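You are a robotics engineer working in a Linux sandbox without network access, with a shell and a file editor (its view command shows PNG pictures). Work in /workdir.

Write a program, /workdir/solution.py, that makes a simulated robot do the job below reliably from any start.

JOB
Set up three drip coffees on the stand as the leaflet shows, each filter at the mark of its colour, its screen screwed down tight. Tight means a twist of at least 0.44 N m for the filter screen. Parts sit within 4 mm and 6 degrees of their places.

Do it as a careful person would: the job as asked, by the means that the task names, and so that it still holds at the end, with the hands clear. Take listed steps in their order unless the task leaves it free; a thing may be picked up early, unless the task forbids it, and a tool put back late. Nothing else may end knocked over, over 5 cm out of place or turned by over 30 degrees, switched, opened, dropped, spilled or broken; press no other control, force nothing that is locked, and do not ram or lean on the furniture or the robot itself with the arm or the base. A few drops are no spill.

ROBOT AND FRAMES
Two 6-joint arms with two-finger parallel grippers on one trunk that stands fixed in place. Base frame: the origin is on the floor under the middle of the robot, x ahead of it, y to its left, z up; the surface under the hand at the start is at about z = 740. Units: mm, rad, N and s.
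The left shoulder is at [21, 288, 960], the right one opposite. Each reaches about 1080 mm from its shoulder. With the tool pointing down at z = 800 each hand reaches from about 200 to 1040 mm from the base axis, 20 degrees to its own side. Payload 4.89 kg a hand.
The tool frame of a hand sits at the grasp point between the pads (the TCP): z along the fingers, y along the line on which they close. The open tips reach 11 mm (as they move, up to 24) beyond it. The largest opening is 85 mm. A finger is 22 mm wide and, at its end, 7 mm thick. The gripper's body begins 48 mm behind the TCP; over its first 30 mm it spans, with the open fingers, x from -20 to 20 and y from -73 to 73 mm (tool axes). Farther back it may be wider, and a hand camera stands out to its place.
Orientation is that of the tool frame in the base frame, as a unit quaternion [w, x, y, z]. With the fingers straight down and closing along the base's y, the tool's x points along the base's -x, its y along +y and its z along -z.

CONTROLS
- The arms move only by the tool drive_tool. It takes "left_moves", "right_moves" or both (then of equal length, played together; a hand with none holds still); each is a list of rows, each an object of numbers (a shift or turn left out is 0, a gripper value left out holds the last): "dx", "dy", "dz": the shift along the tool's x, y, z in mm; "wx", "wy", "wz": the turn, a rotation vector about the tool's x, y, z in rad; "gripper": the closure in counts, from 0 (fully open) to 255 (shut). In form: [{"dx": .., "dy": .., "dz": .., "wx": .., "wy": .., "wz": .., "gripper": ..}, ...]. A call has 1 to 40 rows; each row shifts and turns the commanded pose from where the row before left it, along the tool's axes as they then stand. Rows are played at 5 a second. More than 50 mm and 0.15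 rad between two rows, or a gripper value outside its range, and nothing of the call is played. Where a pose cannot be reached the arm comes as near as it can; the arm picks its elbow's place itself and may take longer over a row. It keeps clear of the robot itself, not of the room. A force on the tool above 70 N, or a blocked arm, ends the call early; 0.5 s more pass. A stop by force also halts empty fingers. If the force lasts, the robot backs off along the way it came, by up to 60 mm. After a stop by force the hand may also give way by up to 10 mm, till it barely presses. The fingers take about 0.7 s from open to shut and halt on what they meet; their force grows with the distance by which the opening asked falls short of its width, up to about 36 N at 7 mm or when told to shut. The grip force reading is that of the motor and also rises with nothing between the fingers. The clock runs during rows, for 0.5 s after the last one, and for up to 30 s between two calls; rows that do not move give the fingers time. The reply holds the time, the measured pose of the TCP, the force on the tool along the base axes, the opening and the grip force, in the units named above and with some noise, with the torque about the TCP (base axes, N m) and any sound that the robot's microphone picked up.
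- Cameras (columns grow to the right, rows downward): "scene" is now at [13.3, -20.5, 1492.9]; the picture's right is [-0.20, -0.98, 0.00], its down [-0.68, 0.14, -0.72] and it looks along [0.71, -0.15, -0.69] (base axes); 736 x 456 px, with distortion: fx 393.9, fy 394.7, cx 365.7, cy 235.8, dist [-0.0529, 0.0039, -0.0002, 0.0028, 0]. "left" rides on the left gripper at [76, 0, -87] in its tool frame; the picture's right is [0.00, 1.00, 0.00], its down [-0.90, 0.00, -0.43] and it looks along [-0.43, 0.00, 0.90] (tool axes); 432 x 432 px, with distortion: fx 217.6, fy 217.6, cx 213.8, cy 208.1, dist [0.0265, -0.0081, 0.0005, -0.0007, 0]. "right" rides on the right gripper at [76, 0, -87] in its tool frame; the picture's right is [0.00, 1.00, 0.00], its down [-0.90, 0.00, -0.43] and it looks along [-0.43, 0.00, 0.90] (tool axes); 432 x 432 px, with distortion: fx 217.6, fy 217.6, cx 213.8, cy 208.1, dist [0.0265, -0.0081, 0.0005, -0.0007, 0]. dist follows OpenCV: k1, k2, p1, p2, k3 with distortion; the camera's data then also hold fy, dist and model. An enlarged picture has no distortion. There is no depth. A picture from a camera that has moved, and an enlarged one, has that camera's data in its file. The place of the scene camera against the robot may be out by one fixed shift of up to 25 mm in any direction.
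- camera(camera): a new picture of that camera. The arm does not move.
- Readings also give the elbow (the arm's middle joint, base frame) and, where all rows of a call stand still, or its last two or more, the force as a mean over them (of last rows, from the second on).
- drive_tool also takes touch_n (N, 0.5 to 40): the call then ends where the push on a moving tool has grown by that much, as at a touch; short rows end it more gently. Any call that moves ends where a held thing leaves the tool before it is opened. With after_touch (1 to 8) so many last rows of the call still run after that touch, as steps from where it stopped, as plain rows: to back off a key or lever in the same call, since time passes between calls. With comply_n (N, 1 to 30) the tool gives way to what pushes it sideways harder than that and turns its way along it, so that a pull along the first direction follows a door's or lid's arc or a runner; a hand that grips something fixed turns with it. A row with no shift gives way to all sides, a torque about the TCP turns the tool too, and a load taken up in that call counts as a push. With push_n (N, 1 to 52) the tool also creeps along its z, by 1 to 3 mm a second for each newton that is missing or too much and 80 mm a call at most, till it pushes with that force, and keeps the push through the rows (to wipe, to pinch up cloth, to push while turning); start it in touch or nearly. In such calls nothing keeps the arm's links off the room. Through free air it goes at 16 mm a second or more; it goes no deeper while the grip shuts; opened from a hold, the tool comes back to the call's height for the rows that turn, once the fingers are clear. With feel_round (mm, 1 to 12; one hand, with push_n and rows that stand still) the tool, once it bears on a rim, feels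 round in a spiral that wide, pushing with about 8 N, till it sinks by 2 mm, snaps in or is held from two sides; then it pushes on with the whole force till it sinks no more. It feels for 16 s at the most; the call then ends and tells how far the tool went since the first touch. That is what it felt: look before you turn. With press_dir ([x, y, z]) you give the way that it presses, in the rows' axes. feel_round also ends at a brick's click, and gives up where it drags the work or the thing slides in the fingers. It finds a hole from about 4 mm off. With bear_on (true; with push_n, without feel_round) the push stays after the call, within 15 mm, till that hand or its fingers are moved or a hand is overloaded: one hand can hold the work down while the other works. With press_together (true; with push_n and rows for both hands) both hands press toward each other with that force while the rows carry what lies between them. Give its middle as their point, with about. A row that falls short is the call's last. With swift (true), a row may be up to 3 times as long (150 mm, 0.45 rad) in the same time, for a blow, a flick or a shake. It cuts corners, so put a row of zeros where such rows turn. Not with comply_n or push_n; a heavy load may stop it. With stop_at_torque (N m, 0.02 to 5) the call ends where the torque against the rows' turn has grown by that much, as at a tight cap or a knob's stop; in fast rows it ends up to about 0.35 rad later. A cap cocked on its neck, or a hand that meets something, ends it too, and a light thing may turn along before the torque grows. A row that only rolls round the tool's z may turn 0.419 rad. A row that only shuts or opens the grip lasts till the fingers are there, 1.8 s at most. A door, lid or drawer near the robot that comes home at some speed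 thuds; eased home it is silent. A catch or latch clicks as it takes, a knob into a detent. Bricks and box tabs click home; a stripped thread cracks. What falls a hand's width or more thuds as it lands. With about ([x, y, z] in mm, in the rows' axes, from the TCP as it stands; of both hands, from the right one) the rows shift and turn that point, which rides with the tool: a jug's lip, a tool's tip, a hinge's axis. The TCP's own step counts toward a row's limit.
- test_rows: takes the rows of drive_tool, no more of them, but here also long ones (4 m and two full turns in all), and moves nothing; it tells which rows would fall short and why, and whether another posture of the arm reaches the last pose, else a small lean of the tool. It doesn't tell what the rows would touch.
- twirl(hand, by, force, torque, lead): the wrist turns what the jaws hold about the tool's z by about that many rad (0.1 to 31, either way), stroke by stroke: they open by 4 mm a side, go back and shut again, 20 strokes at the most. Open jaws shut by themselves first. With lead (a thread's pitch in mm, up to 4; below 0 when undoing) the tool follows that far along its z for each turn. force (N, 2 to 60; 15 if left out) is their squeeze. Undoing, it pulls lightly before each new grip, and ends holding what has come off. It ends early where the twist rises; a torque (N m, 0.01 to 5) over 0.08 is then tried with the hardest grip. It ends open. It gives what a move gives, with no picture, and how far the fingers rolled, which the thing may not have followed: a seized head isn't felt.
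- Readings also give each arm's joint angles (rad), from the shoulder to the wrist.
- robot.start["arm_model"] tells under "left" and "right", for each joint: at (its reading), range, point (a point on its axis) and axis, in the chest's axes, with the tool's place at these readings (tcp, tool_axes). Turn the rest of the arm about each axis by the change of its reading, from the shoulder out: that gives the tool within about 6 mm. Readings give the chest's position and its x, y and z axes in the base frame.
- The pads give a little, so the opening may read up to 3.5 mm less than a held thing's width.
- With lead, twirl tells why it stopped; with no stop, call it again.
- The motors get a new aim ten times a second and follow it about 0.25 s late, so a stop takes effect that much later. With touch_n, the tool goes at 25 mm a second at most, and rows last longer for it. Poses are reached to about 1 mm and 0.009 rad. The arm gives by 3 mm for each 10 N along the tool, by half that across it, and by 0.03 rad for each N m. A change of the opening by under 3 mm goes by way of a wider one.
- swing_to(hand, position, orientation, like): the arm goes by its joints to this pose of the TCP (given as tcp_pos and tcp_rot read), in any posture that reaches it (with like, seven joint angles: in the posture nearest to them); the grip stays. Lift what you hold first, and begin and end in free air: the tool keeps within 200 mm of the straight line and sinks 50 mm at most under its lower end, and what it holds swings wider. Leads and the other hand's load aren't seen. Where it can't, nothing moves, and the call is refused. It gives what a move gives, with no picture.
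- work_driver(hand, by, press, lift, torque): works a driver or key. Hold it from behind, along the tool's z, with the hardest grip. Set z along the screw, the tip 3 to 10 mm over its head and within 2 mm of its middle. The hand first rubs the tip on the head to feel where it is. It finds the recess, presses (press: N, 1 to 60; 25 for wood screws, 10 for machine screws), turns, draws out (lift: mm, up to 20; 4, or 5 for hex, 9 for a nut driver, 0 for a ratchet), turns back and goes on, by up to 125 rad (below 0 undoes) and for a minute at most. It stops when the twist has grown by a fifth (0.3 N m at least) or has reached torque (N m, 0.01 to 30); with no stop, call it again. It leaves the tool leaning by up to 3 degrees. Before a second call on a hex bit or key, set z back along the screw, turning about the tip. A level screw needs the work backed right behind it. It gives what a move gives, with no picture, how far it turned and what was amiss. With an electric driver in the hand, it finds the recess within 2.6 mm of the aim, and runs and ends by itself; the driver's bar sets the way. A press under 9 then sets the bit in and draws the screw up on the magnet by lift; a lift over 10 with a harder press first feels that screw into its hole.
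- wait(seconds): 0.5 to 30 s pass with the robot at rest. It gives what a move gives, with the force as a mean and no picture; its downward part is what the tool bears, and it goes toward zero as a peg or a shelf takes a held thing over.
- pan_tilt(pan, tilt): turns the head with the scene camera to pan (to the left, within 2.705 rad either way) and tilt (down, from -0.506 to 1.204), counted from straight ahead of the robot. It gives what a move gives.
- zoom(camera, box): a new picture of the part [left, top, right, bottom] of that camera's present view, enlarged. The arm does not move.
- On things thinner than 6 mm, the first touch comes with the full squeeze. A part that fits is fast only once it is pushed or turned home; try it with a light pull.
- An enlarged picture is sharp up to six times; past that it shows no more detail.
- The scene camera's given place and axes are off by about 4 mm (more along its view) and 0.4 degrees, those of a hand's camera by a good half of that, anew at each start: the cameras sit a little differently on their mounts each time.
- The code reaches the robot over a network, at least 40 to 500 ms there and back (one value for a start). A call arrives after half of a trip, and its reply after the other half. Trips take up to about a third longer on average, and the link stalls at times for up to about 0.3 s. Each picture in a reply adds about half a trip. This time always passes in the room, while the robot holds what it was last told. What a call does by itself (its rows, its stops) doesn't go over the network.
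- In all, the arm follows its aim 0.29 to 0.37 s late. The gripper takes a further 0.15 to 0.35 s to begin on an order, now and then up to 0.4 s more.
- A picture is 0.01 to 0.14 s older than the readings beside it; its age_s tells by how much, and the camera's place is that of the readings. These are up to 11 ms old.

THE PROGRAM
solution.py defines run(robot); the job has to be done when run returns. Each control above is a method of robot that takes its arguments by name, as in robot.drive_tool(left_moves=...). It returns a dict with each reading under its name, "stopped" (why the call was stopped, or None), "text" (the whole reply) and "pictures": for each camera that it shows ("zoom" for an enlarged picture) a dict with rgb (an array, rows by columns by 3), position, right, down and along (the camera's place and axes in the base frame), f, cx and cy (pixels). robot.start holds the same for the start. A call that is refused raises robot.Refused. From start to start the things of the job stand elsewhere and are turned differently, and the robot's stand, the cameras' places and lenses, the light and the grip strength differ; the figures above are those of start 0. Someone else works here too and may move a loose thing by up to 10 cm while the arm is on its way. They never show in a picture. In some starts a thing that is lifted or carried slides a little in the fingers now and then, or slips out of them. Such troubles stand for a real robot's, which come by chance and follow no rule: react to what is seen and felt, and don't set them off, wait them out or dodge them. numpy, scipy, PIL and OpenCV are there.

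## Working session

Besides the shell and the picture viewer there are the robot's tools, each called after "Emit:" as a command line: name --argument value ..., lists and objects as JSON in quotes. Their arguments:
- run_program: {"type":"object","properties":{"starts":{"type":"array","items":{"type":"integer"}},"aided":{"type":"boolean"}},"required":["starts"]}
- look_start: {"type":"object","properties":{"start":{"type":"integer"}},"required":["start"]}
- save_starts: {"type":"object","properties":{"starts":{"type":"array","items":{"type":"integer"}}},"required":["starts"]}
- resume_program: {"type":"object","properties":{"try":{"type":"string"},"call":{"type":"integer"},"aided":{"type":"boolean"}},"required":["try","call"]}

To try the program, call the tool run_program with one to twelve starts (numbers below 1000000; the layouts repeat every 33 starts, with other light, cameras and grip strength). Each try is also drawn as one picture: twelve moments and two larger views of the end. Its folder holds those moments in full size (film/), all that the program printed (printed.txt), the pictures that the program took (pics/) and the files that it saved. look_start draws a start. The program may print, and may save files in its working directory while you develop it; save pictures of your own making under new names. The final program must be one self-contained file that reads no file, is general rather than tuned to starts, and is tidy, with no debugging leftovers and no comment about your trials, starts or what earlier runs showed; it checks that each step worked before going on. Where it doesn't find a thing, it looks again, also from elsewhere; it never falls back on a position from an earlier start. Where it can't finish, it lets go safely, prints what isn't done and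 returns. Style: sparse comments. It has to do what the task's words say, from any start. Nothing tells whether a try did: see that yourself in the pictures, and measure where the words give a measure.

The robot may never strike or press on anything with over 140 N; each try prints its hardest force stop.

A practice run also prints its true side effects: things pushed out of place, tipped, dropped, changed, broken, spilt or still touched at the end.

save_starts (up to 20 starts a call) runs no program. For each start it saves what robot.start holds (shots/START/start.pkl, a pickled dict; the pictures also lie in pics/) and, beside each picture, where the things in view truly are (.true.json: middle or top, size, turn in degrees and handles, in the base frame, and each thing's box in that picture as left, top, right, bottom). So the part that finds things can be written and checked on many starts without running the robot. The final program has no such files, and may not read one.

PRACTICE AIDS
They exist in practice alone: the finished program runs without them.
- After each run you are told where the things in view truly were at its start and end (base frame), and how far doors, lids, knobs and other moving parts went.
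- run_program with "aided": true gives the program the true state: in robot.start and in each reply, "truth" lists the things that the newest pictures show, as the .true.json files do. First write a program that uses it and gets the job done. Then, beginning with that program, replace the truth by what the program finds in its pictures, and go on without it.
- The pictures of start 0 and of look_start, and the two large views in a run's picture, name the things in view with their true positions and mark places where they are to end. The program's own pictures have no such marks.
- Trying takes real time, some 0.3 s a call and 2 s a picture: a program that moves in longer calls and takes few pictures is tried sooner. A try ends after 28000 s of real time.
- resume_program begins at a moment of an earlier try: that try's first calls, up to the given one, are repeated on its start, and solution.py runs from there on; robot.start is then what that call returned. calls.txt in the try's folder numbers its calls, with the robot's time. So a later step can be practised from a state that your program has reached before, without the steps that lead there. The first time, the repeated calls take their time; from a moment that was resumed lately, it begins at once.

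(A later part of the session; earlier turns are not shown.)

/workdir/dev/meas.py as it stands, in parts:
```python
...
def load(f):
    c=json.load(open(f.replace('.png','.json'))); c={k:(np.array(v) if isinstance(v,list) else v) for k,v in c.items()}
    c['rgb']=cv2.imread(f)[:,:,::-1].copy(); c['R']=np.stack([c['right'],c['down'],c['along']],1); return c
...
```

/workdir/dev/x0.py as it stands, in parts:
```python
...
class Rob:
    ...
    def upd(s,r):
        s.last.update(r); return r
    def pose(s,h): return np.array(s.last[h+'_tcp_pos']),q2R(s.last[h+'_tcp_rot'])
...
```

```bash
cd /workdir; ls; ls dev runs shots; cat dev/x0.py; cat dev/meas.py; cat mont.py dump.py
```

```text
dev
dump.py
mont.py
pics
runs
shots
solution.py
start0
stats.py
dev:
m1.py
m2.py
meas.py
x0.py

runs:
002_start0
003_start3
004_start3
005_start3
006_start3
007_start3
008_start3
009_start3
010_start3
011_start3
012_start3
013_start3
014_start13

shots:
0
1
10
11
12
13
14
15
16
17
18
19
2
3
4
5
6
7
8
9
import numpy as np, json, pickle, time
from scipy.spatial.transform import Rotation as Rot
def q2R(q): return Rot.from_quat([q[1],q[2],q[3],q[0]]).as_matrix()
def R2q(R):
    q=Rot.from_matrix(R).as_quat(); return [float(q[3]),float(q[0]),float(q[1]),float(q[2])]
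def rv(v): return Rot.from_rotvec(v).as_matrix()
DOWN=np.diag([-1.,1,-1])
def ori(yaw=0,lean=0):
    # yaw about z, lean: fingers tip forward (deg)
    return rv([0,0,np.radians(yaw)])@rv([0,-np.radians(lean),0])@DOWN
CAMP=np.array([76.,0,-87]); CAMA=np.array([-0.428,0,0.9036])
class Rob:
    def __init__(s,robot):
        s.r=robot; s.last=dict(robot.start); s.truth=robot.start.get('truth')
    def upd(s,r):
        s.last.update(r); return r
    def pose(s,h): return np.array(s.last[h+'_tcp_pos']),q2R(s.last[h+'_tcp_rot'])
    def rows(s,p0,R0,p,R,step=40,astep=0.13):
        w=Rot.from_matrix(R0.T@R).as_rotvec()
        n=max(1,int(np.ceil(max(np.linalg.norm(p-p0)/step,np.linalg.norm(w)/astep))))
        out=[];Rc=R0
        for i in range(n):
            d=Rc.T@(p-p0)/n
            out.append(dict(dx=float(d[0]),dy=float(d[1]),dz=float(d[2]),wx=float(w[0]/n),wy=float(w[1]/n),wz=float(w[2]/n)))
            Rc=Rc@rv(w/n)
        return out
    def drive(s,h,rows,**kw):
        for i in range(0,len(rows),40):
            r=s.upd(s.r.drive_tool(**{h+'_moves':rows[i:i+40]},**kw))
            if r['stopped']: print('  stopped',r['stopped']); break
        return r
    def move(s,h,p,R=None,step=40,grip=None,**kw):
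        p0,R0=s.pose(h); R=R0 if R is None else R
        rows=s.rows(p0,R0,np.array(p,float),R,step)
        if grip is not None: rows[0]['gripper']=grip
        r=s.drive(h,rows,**kw)
        p1,R1=s.pose(h)
        print(h,'move',np.round(p,1),'err',np.round(p1-p,1),round(float(np.degrees(np.linalg.norm(Rot.from_matrix(R.T@R1).as_rotvec()))),2),'F',r[h+'_ft_force'],'T',r[h+'_wrist_torque'],'open',r[h+'_opening'],'t',r['t'])
        return r
    def grip(s,h,g,n=1):
        r=s.drive(h,[dict(gripper=g)]*n); print(h,'grip',g,r[h+'_opening'],r[h+'_finger_force'],r[h+'_ft_force'],r['t']); return r
    def cam(s,c):
        r=s.r.camera(camera=c); s.truth=r.get('truth'); return r['pictures'][c]
    def zoom_at(s,c,P,rad):
        if c=='scene':
            k=s.scene if hasattr(s,'scene') else s.r.start['pictures']['scene']
            pos,rt,dn,al=k['position'],k['right'],k['down'],k['along']
        else:
            k=s.r.start['pictures'][c]; p,R=s.pose(c)
            pos=p+R@CAMP; al=R@CAMA; rt=R[:,1]; dn=np.cross(al,rt)
        v=np.array(P)-pos; z=v@al
        u=k['cx']+k['f']*(v@rt)/z; w=k['cy']+k['f']*(v@dn)/z; r=k['f']*rad/z
        H,W=k['rgb'].shape[:2]
        box=[int(max(0,u-r)),int(max(0,w-r)),int(min(W,u+r)),int(min(H,w+r))]
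        rr=s.r.zoom(camera=c,box=box); s.truth=rr.get('truth')
        return rr['pictures']['zoom']
    def view(s,h,P,R,dist,rad,off=0):
        a=R@rv([0,np.radians(off),0])@CAMA
        c=np.array(P)-a*dist
        s.move(h,c-R@CAMP,R)
        return s.zoom_at(h,P,rad)
def find(tr,name): return [np.array(t['centre']) for t in tr if t['name']==name]
def tr(B,name=None):
    B.cam('scene')
    for t in B.truth:
        if name is None or any(n in t['name'] for n in name): print('    T',t['name'],t['centre'],t['yaw'],t['tilt'],t['foot_top_z'])
def fine(B,h,p,R):
    B.move(h,p,R); B.move(h,p,R,step=20)
class Rob2(Rob):
    def __init__(s,robot):
        s.r=robot; s.last=dict(robot.start); s.upd(robot.wait(seconds=.5)); s.cmd={h:s.pose(h) for h in('left','right')}
        s.k={c:s.cam(c) for c in('scene',)}
    def sync(s,h): s.cmd[h]=s.pose(h)
    def rep(s,h,tag,r):
        p1,R1=s.pose(h); p,R=s.cmd[h]
        print(h,tag,np.round(p1,1),'err',np.round(p1-p,1),np.round(np.degrees(Rot.from_matrix(R1@R.T).as_rotvec()),1),'F',r[h+'_ft_force'],'T',r[h+'_wrist_torque'],'open',r[h+'_opening'],'t',r['t'],extra(r))
    def move(s,h,p,R=None,step=40,grip=None,astep=.13,**kw):
        p0,R0=s.cmd[h]; R=R0 if R is None else R; p=np.array(p,float)
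        rows=s.rows(p0,R0,p,R,step,astep)
        if grip is not None: rows[0]['gripper']=grip
        r=s.drive(h,rows,**kw); s.cmd[h]=(p,R); s.rep(h,'move',r)
        if r['stopped'] or 'push_n' in kw: s.sync(h)
        return r
    def fine(s,h,p,R=None,tol=.5):
        p=np.array(p,float); s.move(h,p,R); R=s.cmd[h][1]
        for i in range(4):
            m,Rm=s.pose(h)
            if np.linalg.norm((m-p)[:2])<tol: break
            s.cmd[h]=(p+.7*(m-p),R); s.move(h,p,R)
    def zoom_at(s,c,P,rad):
        if c=='scene':
            k=s.k['scene']; pos,rt,dn,al=k['position'],k['right'],k['down'],k['along']
        else:
            if c not in s.k: s.k[c]=s.cam(c)
            k=s.k[c]; p,R=s.pose(c)
            pos=p+R@CAMP; al=R@CAMA; rt=R[:,1]; dn=np.cross(al,rt)
        v=np.array(P)-pos; z=v@al
        u=k['cx']+k['f']*(v@rt)/z; w=k['cy']+k['f']*(v@dn)/z; r=k['f']*rad/z
        H,W=k['rgb'].shape[:2]
        box=[int(max(0,u-r)),int(max(0,w-r)),int(min(W,u+r)),int(min(H,w+r))]
        rr=s.r.zoom(camera=c,box=box); s.truth=rr.get('truth')
        for t in s.truth or []:
            if np.hypot(*(np.array(t['centre'][:2])-P[:2]))<30: print('    T',t['name'],t['centre'],t['yaw'],t['tilt'],t['foot_top_z'],{k:v for k,v in t.items() if k not in('name','centre','yaw','tilt','foot_top_z','size','box')})
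        return rr['pictures']['zoom']
def extra(r):
    return [l for l in r['text'].split('\n') if not l.startswith(('t:','left_','right_','chest','head','left joints','right joints'))]
import numpy as np, json, cv2, glob
from scipy.optimize import least_squares
from scipy.ndimage import map_coordinates
from scipy.spatial.transform import Rotation as Rot
def load(f):
    c=json.load(open(f.replace('.png','.json'))); c={k:(np.array(v) if isinstance(v,list) else v) for k,v in c.items()}
    c['rgb']=cv2.imread(f)[:,:,::-1].copy(); c['R']=np.stack([c['right'],c['down'],c['along']],1); return c
def proj(c,P,e=np.zeros(6)):
    R=c['R']@Rot.from_rotvec(e[3:]).as_matrix(); p=c['position']+c['R']@e[:3]
    v=(P-p)@R
    return np.stack([c['cx']+c['f']*v[...,0]/v[...,2],c['cy']+c['f']*v[...,1]/v[...,2]],-1)
def circ(o,r,z,n=120):
    a=np.linspace(0,2*np.pi,n,endpoint=False)
    return np.stack([o[0]+r*np.cos(a),o[1]+r*np.sin(a),o[2]+z+0*a],1)
def draw(c,o,C,e=np.zeros(6),s=2):
    im=cv2.resize(c['rgb'],None,fx=s,fy=s,interpolation=cv2.INTER_CUBIC)
    for r,z in C:
        for p in (proj(c,circ(o,r,z),e)+.5)*s-.5:
            cv2.circle(im,(int(round(p[0])),int(round(p[1]))),1,(0,255,0),-1)
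    return im
import sys,glob
from PIL import Image, ImageDraw
def mont(files,out,cols=3,scale=1.0):
    ims=[Image.open(f).convert('RGB') for f in files]
    w=int(max(i.width for i in ims)*scale);h=int(max(i.height for i in ims)*scale)
    rows=(len(ims)+cols-1)//cols
    M=Image.new('RGB',(w*cols,h*rows))
    for k,i in enumerate(ims):
        i=i.resize((int(i.width*scale),int(i.height*scale)),Image.LANCZOS)
        ImageDraw.Draw(i).text((3,3),files[k].split('/')[-1],fill=(255,255,0))
        M.paste(i,((k%cols)*w,(k//cols)*h))
    M.save(out)
if __name__=='__main__':
    mont(sys.argv[4:],sys.argv[1],int(sys.argv[2]),float(sys.argv[3]))
import json,glob,pickle,sys
import numpy as np
for s in map(int,sys.argv[1:]):
    d=pickle.load(open(f'shots/{s}/start.pkl','rb'))
    th={}
    for c in ['scene','left','right']:
        for t in json.load(open(f'shots/{s}/pics/000_{c}.true.json'))['things']:
            th[(t['name'],tuple(t['centre']))]=t
    print('==',s,len(th),d['left_tcp_pos'],d['right_tcp_pos'],d['head pan, tilt'],d['chest position'],d['pictures']['scene']['position'])
    for k in sorted(th):
        t=th[k]; print('  ',t['name'],t['centre'],t['size'],t['yaw'],t['tilt'],t['foot_top_z'])
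```

View /workdir/start0/pics/000_scene.png

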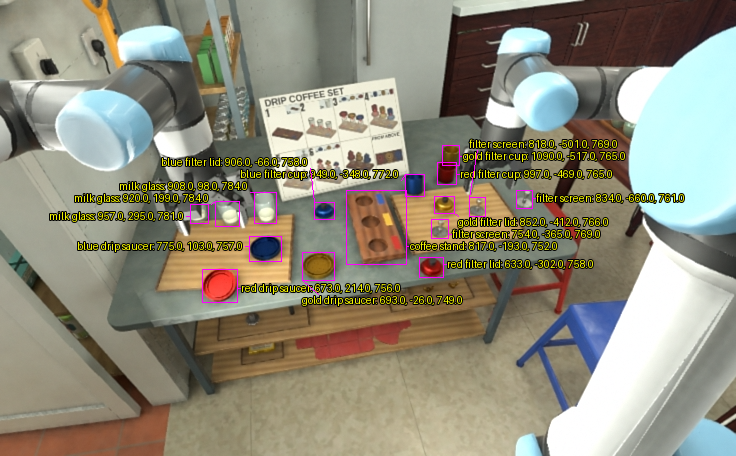

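```bash
cd /workdir; ls runs/002_start0/pics runs/003_start3/pics runs/014_start13/pics | head -120; python dump.py 0 1 2 3; cat shots/0/pics/000_scene.json; python -c "
import json;d=json.load(open('shots/0/pics/000_scene.true.json'));print({k:v for k,v in d.items() if k!='things'});print(d['things'][:3])"
```

```text
runs/002_start0/pics:
000_left.json
000_left.png
000_right.json
000_right.png
000_scene.json
000_scene.png
001_zoom.json
001_zoom.png
002_zoom.json
002_zoom.png
003_zoom.json
003_zoom.png
004_zoom.json
004_zoom.png
005_zoom.json
005_zoom.png
006_zoom.json
006_zoom.png
007_zoom.json
007_zoom.png
008_zoom.json
008_zoom.png

runs/003_start3/pics:
000_left.json
000_left.png
000_right.json
000_right.png
000_scene.json
000_scene.png
003_zoom.json
003_zoom.png
006_zoom.json
006_zoom.png
008_zoom.json
008_zoom.png
012_zoom.json
012_zoom.png
014_zoom.json
014_zoom.png
016_zoom.json
016_zoom.png
019_zoom.json
019_zoom.png
021_zoom.json
021_zoom.png
023_zoom.json
023_zoom.png
027_zoom.json
027_zoom.png
029_zoom.json
029_zoom.png
032_zoom.json
032_zoom.png
034_zoom.json
034_zoom.png
036_zoom.json
036_zoom.png
039_zoom.json
039_zoom.png
041_zoom.json
041_zoom.png
042_left.json
042_left.png

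runs/014_start13/pics:
000_left.json
000_left.png
000_right.json
000_right.png
000_scene.json
000_scene.png
002_scene.json
002_scene.png
011_zoom.json
011_zoom.png
015_zoom.json
015_zoom.png
021_zoom.json
021_zoom.png
== 0 16 [543.1, 139.1, 1053.5] [618.9, -395.3, 997.0] [-0.202, 0.761] [0.1, 0.1, 960.0] [  13.3  -20.5 1492.9]
   blue drip saucer [775.0, 103.0, 757.0] [80.0, 80.0, 19.0] -171.0 0 [748.0, 767.0]
   blue filter cup [949.0, -348.0, 772.0] [56.0, 56.0, 50.0] -90.0 17 [739.0, 804.0]
   blue filter lid [906.0, -66.0, 758.0] [59.0, 56.0, 36.0] 36.0 0 [740.0, 776.0]
   coffee stand [817.0, -193.0, 752.0] [270.0, 110.0, 24.0] 0.0 0 [740.0, 764.0]
   filter screen [754.0, -365.0, 769.0] [46.0, 44.0, 42.0] -166.0 0 [748.0, 790.0]
   filter screen [818.0, -501.0, 769.0] [46.0, 44.0, 42.0] -89.0 0 [748.0, 790.0]
   filter screen [834.0, -660.0, 761.0] [46.0, 44.0, 42.0] -152.0 0 [740.0, 782.0]
   gold drip saucer [693.0, -26.0, 749.0] [80.0, 80.0, 19.0] 126.0 0 [740.0, 759.0]
   gold filter cup [1090.0, -517.0, 765.0] [56.0, 56.0, 50.0] -63.0 0 [740.0, 790.0]
   gold filter lid [852.0, -412.0, 766.0] [59.0, 56.0, 36.0] 165.0 0 [748.0, 784.0]
   milk glass [908.0, 98.0, 784.0] [56.0, 56.0, 72.0] 109.0 0 [748.0, 820.0]
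   milk glass [920.0, 199.0, 784.0] [56.0, 56.0, 72.0] -130.0 0 [748.0, 820.0]
   milk glass [957.0, 295.0, 781.0] [56.0, 56.0, 72.0] 177.0 14 [738.0, 823.0]
   red drip saucer [673.0, 214.0, 756.0] [80.0, 80.0, 19.0] -101.0 20 [732.0, 780.0]
   red filter cup [997.0, -469.0, 765.0] [56.0, 56.0, 50.0] -100.0 0 [740.0, 790.0]
   red filter lid [633.0, -302.0, 758.0] [59.0, 56.0, 36.0] 63.0 0 [740.0, 776.0]
== 1 16 [548.0, 117.6, 1043.4] [479.6, -371.2, 1032.3] [-0.056, 0.73] [-0.1, -0.1, 960.2] [  17.2   -5.7 1496.2]
   blue drip saucer [755.0, 434.0, 752.0] [80.0, 80.0, 19.0] -90.0 7 [738.0, 766.0]
   blue filter cup [961.0, -344.0, 773.0] [56.0, 56.0, 50.0] -94.0 0 [748.0, 798.0]
   blue filter lid [718.0, -300.0, 763.0] [59.0, 56.0, 36.0] 0.0 14 [738.0, 788.0]
   coffee stand [827.0, -67.0, 752.0] [270.0, 110.0, 24.0] 39.0 0 [740.0, 764.0]
   filter screen [832.0, -321.0, 769.0] [46.0, 44.0, 42.0] -174.0 0 [748.0, 790.0]
   filter screen [846.0, -444.0, 769.0] [46.0, 44.0, 42.0] 95.0 0 [748.0, 790.0]
   filter screen [858.0, -383.0, 769.0] [46.0, 44.0, 42.0] -89.0 0 [748.0, 790.0]
   gold drip saucer [899.0, 135.0, 757.0] [80.0, 80.0, 19.0] 129.0 0 [748.0, 767.0]
   gold filter cup [1074.0, -369.0, 765.0] [56.0, 56.0, 50.0] -112.0 0 [740.0, 790.0]
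   gold filter lid [830.0, -594.0, 758.0] [59.0, 56.0, 36.0] -24.0 0 [740.0, 776.0]
   milk glass [693.0, 183.0, 776.0] [56.0, 56.0, 72.0] 102.0 0 [740.0, 812.0]
   milk glass [962.0, 333.0, 784.0] [56.0, 56.0, 72.0] -32.0 0 [748.0, 820.0]
   milk glass [1032.0, 456.0, 776.0] [56.0, 56.0, 72.0] -135.0 0 [740.0, 812.0]
   red drip saucer [815.0, 245.0, 757.0] [80.0, 80.0, 19.0] -90.0 0 [748.0, 767.0]
   red filter cup [1003.0, -499.0, 770.0] [56.0, 56.0, 50.0] 86.0 12 [739.0, 800.0]
   red filter lid [741.0, -440.0, 766.0] [59.0, 56.0, 36.0] 33.0 0 [748.0, 784.0]
== 2 16 [560.2, 17.5, 1065.3] [628.7, -486.9, 1064.9] [-0.206, 0.737] [-0.0, 0.1, 960.0] [  14.7  -21.  1495.4]
   blue drip saucer [915.0, 333.0, 752.0] [80.0, 80.0, 19.0] 12.0 7 [737.0, 767.0]
   blue filter cup [665.0, -628.0, 769.0] [56.0, 56.0, 50.0] -135.0 10 [738.0, 800.0]
   blue filter lid [693.0, -357.0, 766.0] [59.0, 56.0, 36.0] -77.0 0 [748.0, 784.0]
   coffee stand [825.0, -170.0, 752.0] [270.0, 110.0, 24.0] -90.0 0 [740.0, 764.0]
   filter screen [791.0, -596.0, 769.0] [46.0, 44.0, 42.0] -85.0 0 [748.0, 790.0]
   filter screen [799.0, -521.0, 769.0] [46.0, 44.0, 42.0] -170.0 0 [748.0, 790.0]
   filter screen [889.0, -350.0, 769.0] [46.0, 44.0, 42.0] 154.0 0 [748.0, 790.0]
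   gold drip saucer [793.0, 139.0, 757.0] [80.0, 80.0, 19.0] -71.0 0 [748.0, 767.0]
   gold filter cup [693.0, -95.0, 765.0] [56.0, 56.0, 50.0] -103.0 0 [740.0, 790.0]
   gold filter lid [1014.0, -452.0, 758.0] [59.0, 56.0, 36.0] -21.0 0 [740.0, 776.0]
   milk glass [671.0, 254.0, 780.0] [56.0, 56.0, 72.0] 163.0 14 [737.0, 824.0]
   milk glass [896.0, 45.0, 784.0] [56.0, 56.0, 72.0] 120.0 0 [748.0, 820.0]
   milk glass [1053.0, 185.0, 776.0] [56.0, 56.0, 72.0] -151.0 0 [740.0, 812.0]
   red drip saucer [654.0, 115.0, 750.0] [80.0, 80.0, 19.0] -101.0 1 [740.0, 760.0]
   red filter cup [1054.0, -660.0, 765.0] [56.0, 56.0, 50.0] -1.0 0 [740.0, 790.0]
   red filter lid [637.0, -512.0, 758.0] [59.0, 56.0, 36.0] 38.0 0 [740.0, 776.0]
== 3 16 [541.4, 144.9, 1070.8] [532.4, -304.0, 1020.5] [-0.176, 0.808] [0.0, -0.1, 960.0] [  10.8  -17.3 1488.3]
   blue drip saucer [940.0, 436.0, 752.0] [80.0, 80.0, 19.0] -91.0 6 [737.0, 766.0]
   blue filter cup [970.0, -380.0, 765.0] [56.0, 56.0, 50.0] 14.0 0 [740.0, 790.0]
   blue filter lid [687.0, 19.0, 758.0] [59.0, 56.0, 36.0] -160.0 0 [740.0, 776.0]
   coffee stand [825.0, -70.0, 752.0] [270.0, 110.0, 24.0] -90.0 0 [740.0, 764.0]
   filter screen [741.0, -493.0, 769.0] [46.0, 44.0, 42.0] -37.0 0 [748.0, 790.0]
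   filter screen [809.0, -264.0, 769.0] [46.0, 44.0, 42.0] -78.0 0 [748.0, 790.0]
   filter screen [892.0, -442.0, 769.0] [46.0, 44.0, 42.0] -50.0 0 [748.0, 790.0]
   gold drip saucer [727.0, 353.0, 757.0] [80.0, 80.0, 19.0] 59.0 0 [748.0, 767.0]
   gold filter cup [692.0, -116.0, 765.0] [56.0, 56.0, 50.0] 0.0 0 [740.0, 790.0]
   gold filter lid [689.0, -591.0, 758.0] [59.0, 56.0, 36.0] 6.0 0 [740.0, 776.0]
   milk glass [858.0, 272.0, 784.0] [56.0, 56.0, 72.0] -179.0 0 [748.0, 820.0]
   milk glass [940.0, -12.0, 776.0] [56.0, 56.0, 72.0] 172.0 0 [740.0, 812.0]
   milk glass [1020.0, 222.0, 776.0] [56.0, 56.0, 72.0] 105.0 0 [740.0, 812.0]
   red drip saucer [739.0, 136.0, 757.0] [80.0, 80.0, 19.0] -174.0 0 [748.0, 767.0]
   red filter cup [650.0, -318.0, 765.0] [56.0, 56.0, 50.0] -58.0 0 [740.0, 790.0]
   red filter lid [707.0, -411.0, 766.0] [59.0, 56.0, 36.0] 77.0 0 [748.0, 784.0]
{"position": [13.3, -20.5, 1492.9], "right": [-0.2016, -0.9795, 0.0], "down": [-0.6757, 0.1391, -0.7239], "along": [0.709, -0.1459, -0.6899], "f": 393.9, "cx": 365.7, "cy": 235.8, "fy": 394.7, "dist": [-0.0529, 0.0039, -0.0002, 0.0028, 0], "model": "radial", "age_s": 0.038}{'time_s': 0.0}
[{'name': 'coffee stand', 'centre': [817.0, -193.0, 752.0], 'size': [270.0, 110.0, 24.0], 'yaw': 0.0, 'tilt': 0, 'foot_top_z': [740.0, 764.0], 'box': [346, 190, 406, 264]}, {'name': 'milk glass', 'centre': [957.0, 295.0, 781.0], 'size': [56.0, 56.0, 72.0], 'yaw': 177.0, 'tilt': 14, 'foot_top_z': [738.0, 823.0], 'box': [190, 204, 208, 223]}, {'name': 'red drip saucer', 'centre': [673.0, 214.0, 756.0], 'size': [80.0, 80.0, 19.0], 'yaw': -101.0, 'tilt': 20, 'foot_top_z': [732.0, 780.0], 'box': [202, 269, 237, 302]}]
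```

```bash
cd /workdir; python mont.py pics/m1.png 4 0.9 runs/003_start3/pics/{003,006,012,014,019,021,027,029,034,036,039,041}_*.png
```

```text
(no output)
```

View /workdir/pics/m1.png

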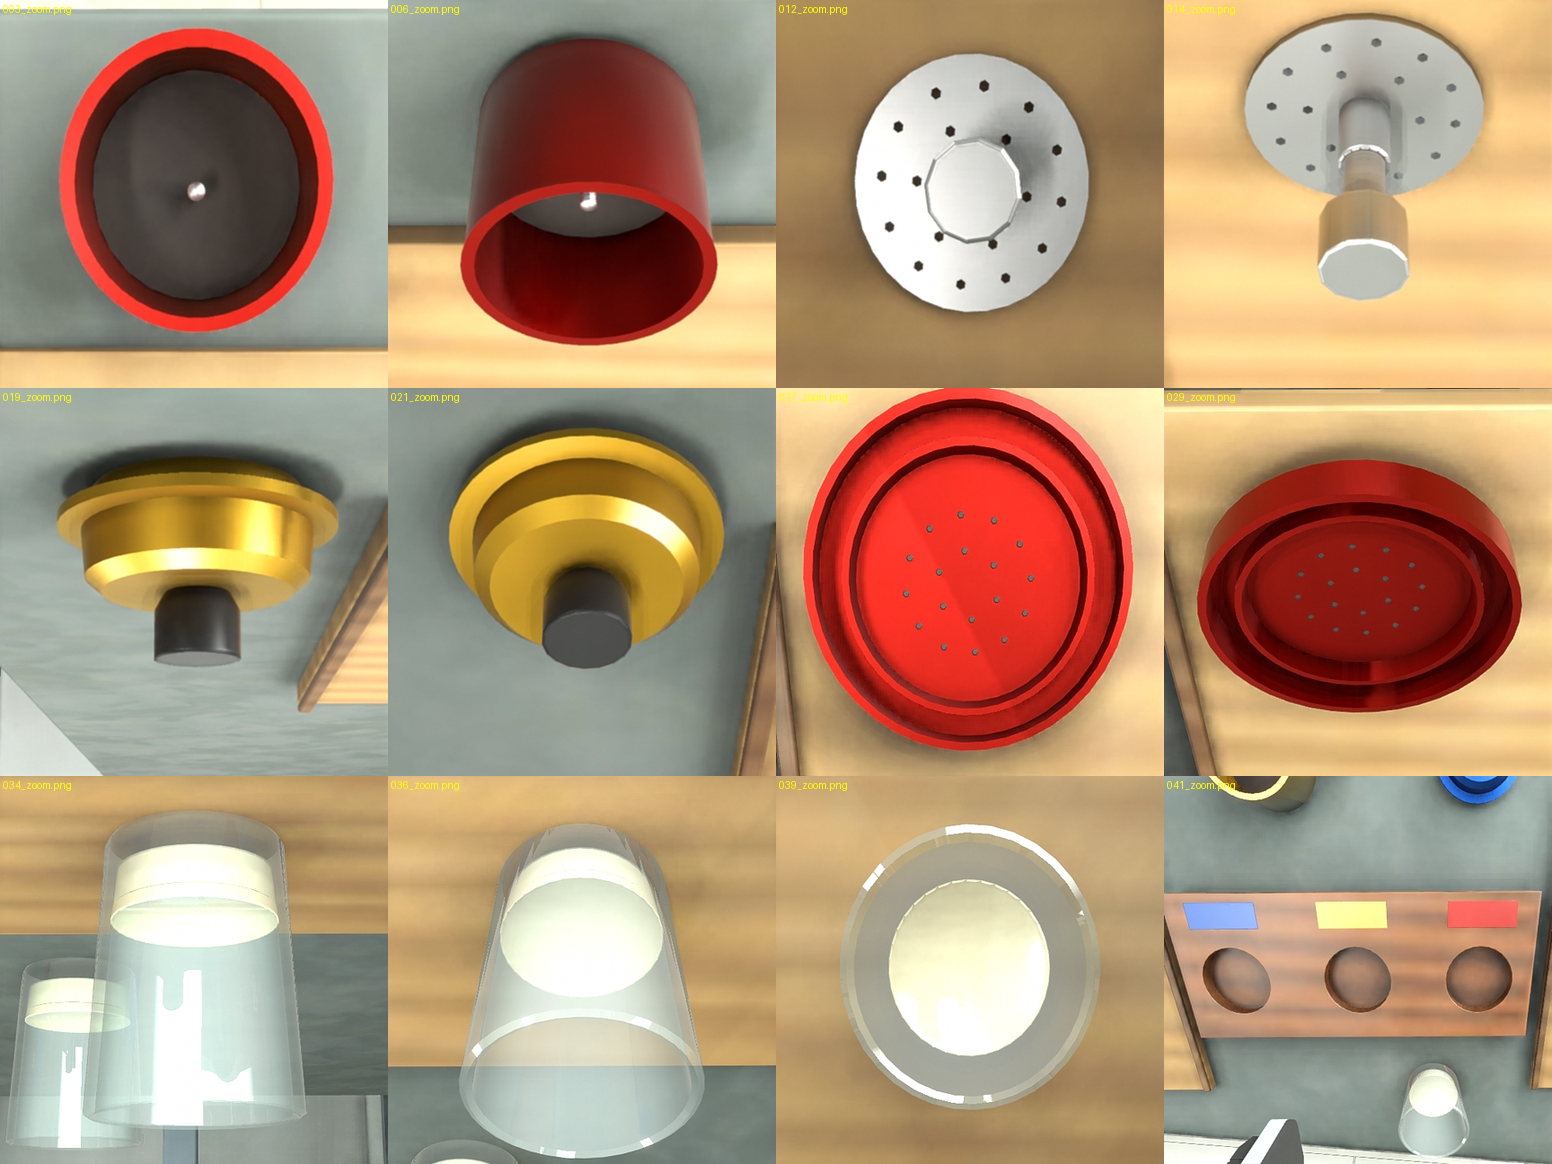

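```bash
cd /workdir; python -c "
import pickle,numpy as np
for s in (0,5):
  d=pickle.load(open(f'shots/{s}/start.pkl','rb'))
  print([k for k in d])
  for h in('left','right'):
    m=d['arm_model'][h]; print(h, m, d[h+'_joint angles'], d[h+'_elbow'])
print({k:(v if k!='rgb' else v.shape) for k,v in d['pictures']['left'].items()})
"; python mont.py pics/m1.png 3 0.7 shots/{1,2,4,5,7,10,13,16,19}/pics/000_scene.png
```

```text
['stopped', 'text', 't', 'left_tcp_pos', 'left_tcp_rot', 'left_ft_force', 'left_wrist_torque', 'left_opening', 'left_finger_force', 'left_joint angles', 'left_elbow', 'right_tcp_pos', 'right_tcp_rot', 'right_ft_force', 'right_wrist_torque', 'right_opening', 'right_finger_force', 'right_joint angles', 'right_elbow', 'chest position', 'chest axes', 'head pan, tilt', 'pictures', 'arm_model']
left {'at': [0.28414, 0.14085, 0.0, 1.64969, 1.79088, 1.57062, 0.28431], 'range': [[-2.96706, 2.96706], [-1.65806, 1.95477], [0.0, 0.0], [0.03491, 2.86234], [-1.15192, 4.76475], [-2.96706, 2.96706], [-3.05433, 3.05433]], 'point': [[60.0, 420.0, 0.0], [21.3, 287.5, 0.0], [21.3, 287.5, 0.0], [115.3, 396.5, 420.8], [482.6, 289.3, 335.4], [446.9, 167.4, 335.4], [543.0, 139.3, 235.4]], 'axis': [[0.0, 0.0, -1.0], [0.2804, 0.9599, 0.0], [0.0, 0.0, 0.0], [0.2804, 0.9599, 0.0], [-0.2804, -0.9599, 0.0], [0.9599, -0.2804, 0.0003], [-0.0003, 0.0003, 1.0]], 'slides': [False, False, False, False, False, False, False], 'tcp': [543.0, 139.3, 93.4], 'tool_axes': [[-1.0, -0.0002, -0.0003], [-0.0002, 1.0, -0.0003], [0.0003, -0.0003, -1.0]]} [0.284, 0.141, 0.0, 1.649, 1.791, 1.571, 0.284] [113.9, 396.9, 1382.4]
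right {'at': [-0.19775, 0.18117, 0.0, 1.75196, 1.9333, 1.5708, -0.19775], 'range': [[-2.96706, 2.96706], [-1.65806, 1.95477], [0.0, 0.0], [0.03491, 2.86234], [-1.15192, 4.76475], [-2.96706, 2.96706], [-3.05433, 3.05433]], 'point': [[60.0, -420.0, 0.0], [87.1, -284.7, 0.0], [87.1, -284.7, 0.0], [136.5, -428.2, 418.0], [495.9, -500.2, 279.0], [520.8, -375.7, 279.0], [618.9, -395.3, 179.1]], 'axis': [[0.0, 0.0, 1.0], [0.1964, 0.9805, 0.0], [0.0, 0.0, 0.0], [0.1964, 0.9805, 0.0], [-0.1964, -0.9805, 0.0], [-0.9805, 0.1964, 0.0], [0.0, 0.0, -1.0]], 'slides': [False, False, False, False, False, False, False], 'tcp': [618.9, -395.3, 37.0], 'tool_axes': [[-1.0, 0.0, 0.0], [0.0, 1.0, 0.0], [0.0, 0.0, -1.0]]} [-0.197, 0.182, 0.0, 1.752, 1.934, 1.571, -0.197] [136.4, -429.4, 1377.7]
['stopped', 'text', 't', 'left_tcp_pos', 'left_tcp_rot', 'left_ft_force', 'left_wrist_torque', 'left_opening', 'left_finger_force', 'left_joint angles', 'left_elbow', 'right_tcp_pos', 'right_tcp_rot', 'right_ft_force', 'right_wrist_torque', 'right_opening', 'right_finger_force', 'right_joint angles', 'right_elbow', 'chest position', 'chest axes', 'head pan, tilt', 'pictures', 'arm_model']
left {'at': [0.28885, 0.19007, 0.0, 1.76016, 1.95023, 1.57062, 0.28903], 'range': [[-2.96706, 2.96706], [-1.65806, 1.95477], [0.0, 0.0], [0.03491, 2.86234], [-1.15192, 4.76475], [-2.96706, 2.96706], [-3.05433, 3.05433]], 'point': [[60.0, 420.0, 0.0], [20.7, 287.7, 0.0], [20.7, 287.7, 0.0], [135.0, 390.4, 417.3], [484.0, 286.7, 272.2], [447.8, 164.9, 272.2], [543.7, 136.4, 172.1]], 'axis': [[0.0, 0.0, -1.0], [0.2849, 0.9586, 0.0], [0.0, 0.0, 0.0], [0.2849, 0.9586, 0.0], [-0.2849, -0.9586, 0.0], [0.9586, -0.2849, -0.0001], [0.0001, 0.0001, 1.0]], 'slides': [False, False, False, False, False, False, False], 'tcp': [543.7,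 136.4, 30.1], 'tool_axes': [[-1.0, 0.0, 0.0001], [0.0, 1.0, -0.0001], [-0.0001, -0.0001, -1.0]]} [0.29, 0.19, 0.0, 1.759, 1.95, 1.571, 0.29] [133.2, 390.4, 1376.2]
right {'at': [-0.01641, 0.04311, 0.0, 1.76296, 1.80624, 1.5708, -0.01641], 'range': [[-2.96706, 2.96706], [-1.65806, 1.95477], [0.0, 0.0], [0.03491, 2.86234], [-1.15192, 4.76475], [-2.96706, 2.96706], [-3.05433, 3.05433]], 'point': [[60.0, -420.0, 0.0], [62.3, -282.0, 0.0], [62.3, -282.0, 0.0], [78.4, -413.3, 424.6], [459.6, -419.5, 333.2], [461.7, -292.6, 333.2], [561.7, -294.2, 233.2]], 'axis': [[0.0, 0.0, 1.0], [0.0164, 0.9999, 0.0], [0.0, 0.0, 0.0], [0.0164, 0.9999, 0.0], [-0.0164, -0.9999, 0.0], [-0.9999, 0.0164, -0.0001], [0.0001, 0.0, -1.0]], 'slides': [False, False, False, False, False, False, False], 'tcp': [561.7, -294.2, 91.2], 'tool_axes': [[-1.0, 0.0, -0.0001], [0.0, 1.0, 0.0], [0.0001, 0.0, -1.0]]} [-0.016, 0.044, 0.0, 1.763, 1.806, 1.571, -0.016] [79.1, -412.1, 1385.1]
{'position': array([ 468.4,  136.1, 1076.8]), 'right': array([-3.e-04,  1.e+00, -3.e-04]), 'down': array([9.022e-01, 5.000e-04, 4.311e-01]), 'along': array([ 0.4311, -0.    , -0.9022]), 'f': 217.6, 'cx': 213.8, 'cy': 208.1, 'fy': 217.6, 'dist': array([ 0.0265, -0.0081,  0.0005, -0.0007,  0.    ]), 'model': 'radial', 'age_s': 0.023, 'rgb': (432, 432, 3)}
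```

View /workdir/pics/m1.png

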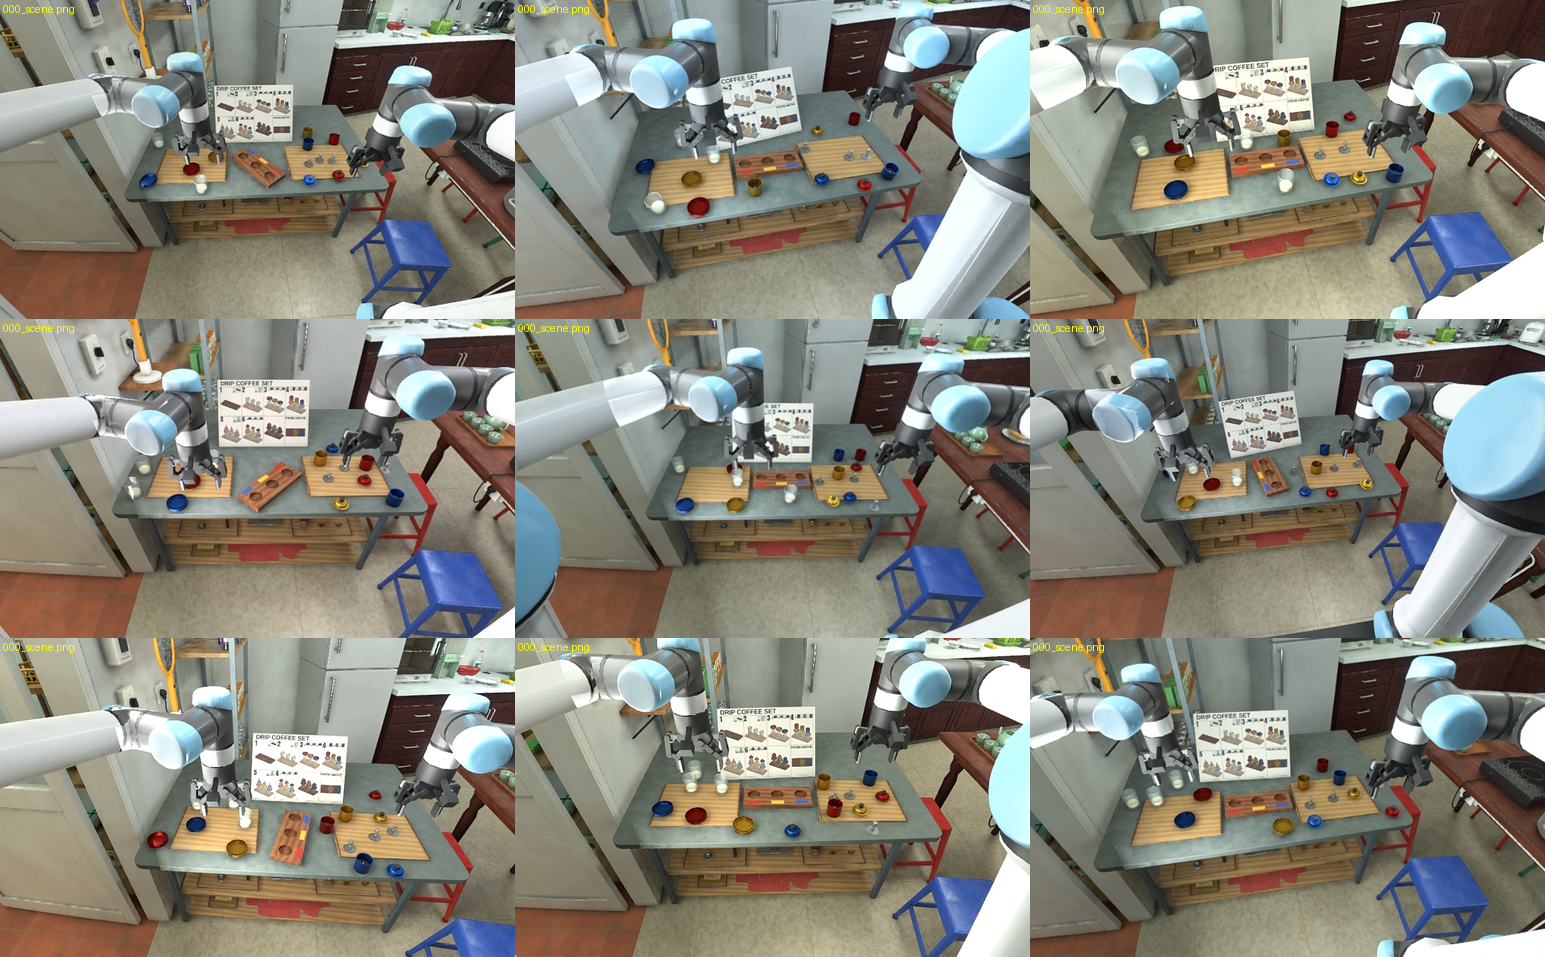

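```bash
cd /workdir; cat dev/x0.py > solution.py; cat >> solution.py <<'E'
def run(robot):
    B=Rob(robot); out=[]
    rows={}
    for h,p in(('left',(330,430,1000)),('right',(300,-520,1000))):
        p0,R0=B.pose(h); rows[h]=B.rows(p0,R0,np.array(p,float),R0)
    n=max(map(len,rows.values()))
    B.upd(robot.drive_tool(**{h+'_moves':r+[dict(dx=0)]*(n-len(r)) for h,r in rows.items()}))
    robot.pan_tilt(pan=-0.1,tilt=0.72)
    r=robot.camera(camera='scene'); k=r['pictures']['scene']; out.append((k,r.get('truth')))
    f=k['f']
    for u in(-.5,0,.5):
        box=[k['cx']+f*(u-.37),k['cy']-f*.215,k['cx']+f*(u+.37),k['cy']+f*.245]
        r=robot.zoom(camera='scene',box=[int(b) for b in box]); out.append((r['pictures']['zoom'],r.get('truth')))
    pickle.dump(out,open('survey.pkl','wb'))
E
```

```text
(no output)
```

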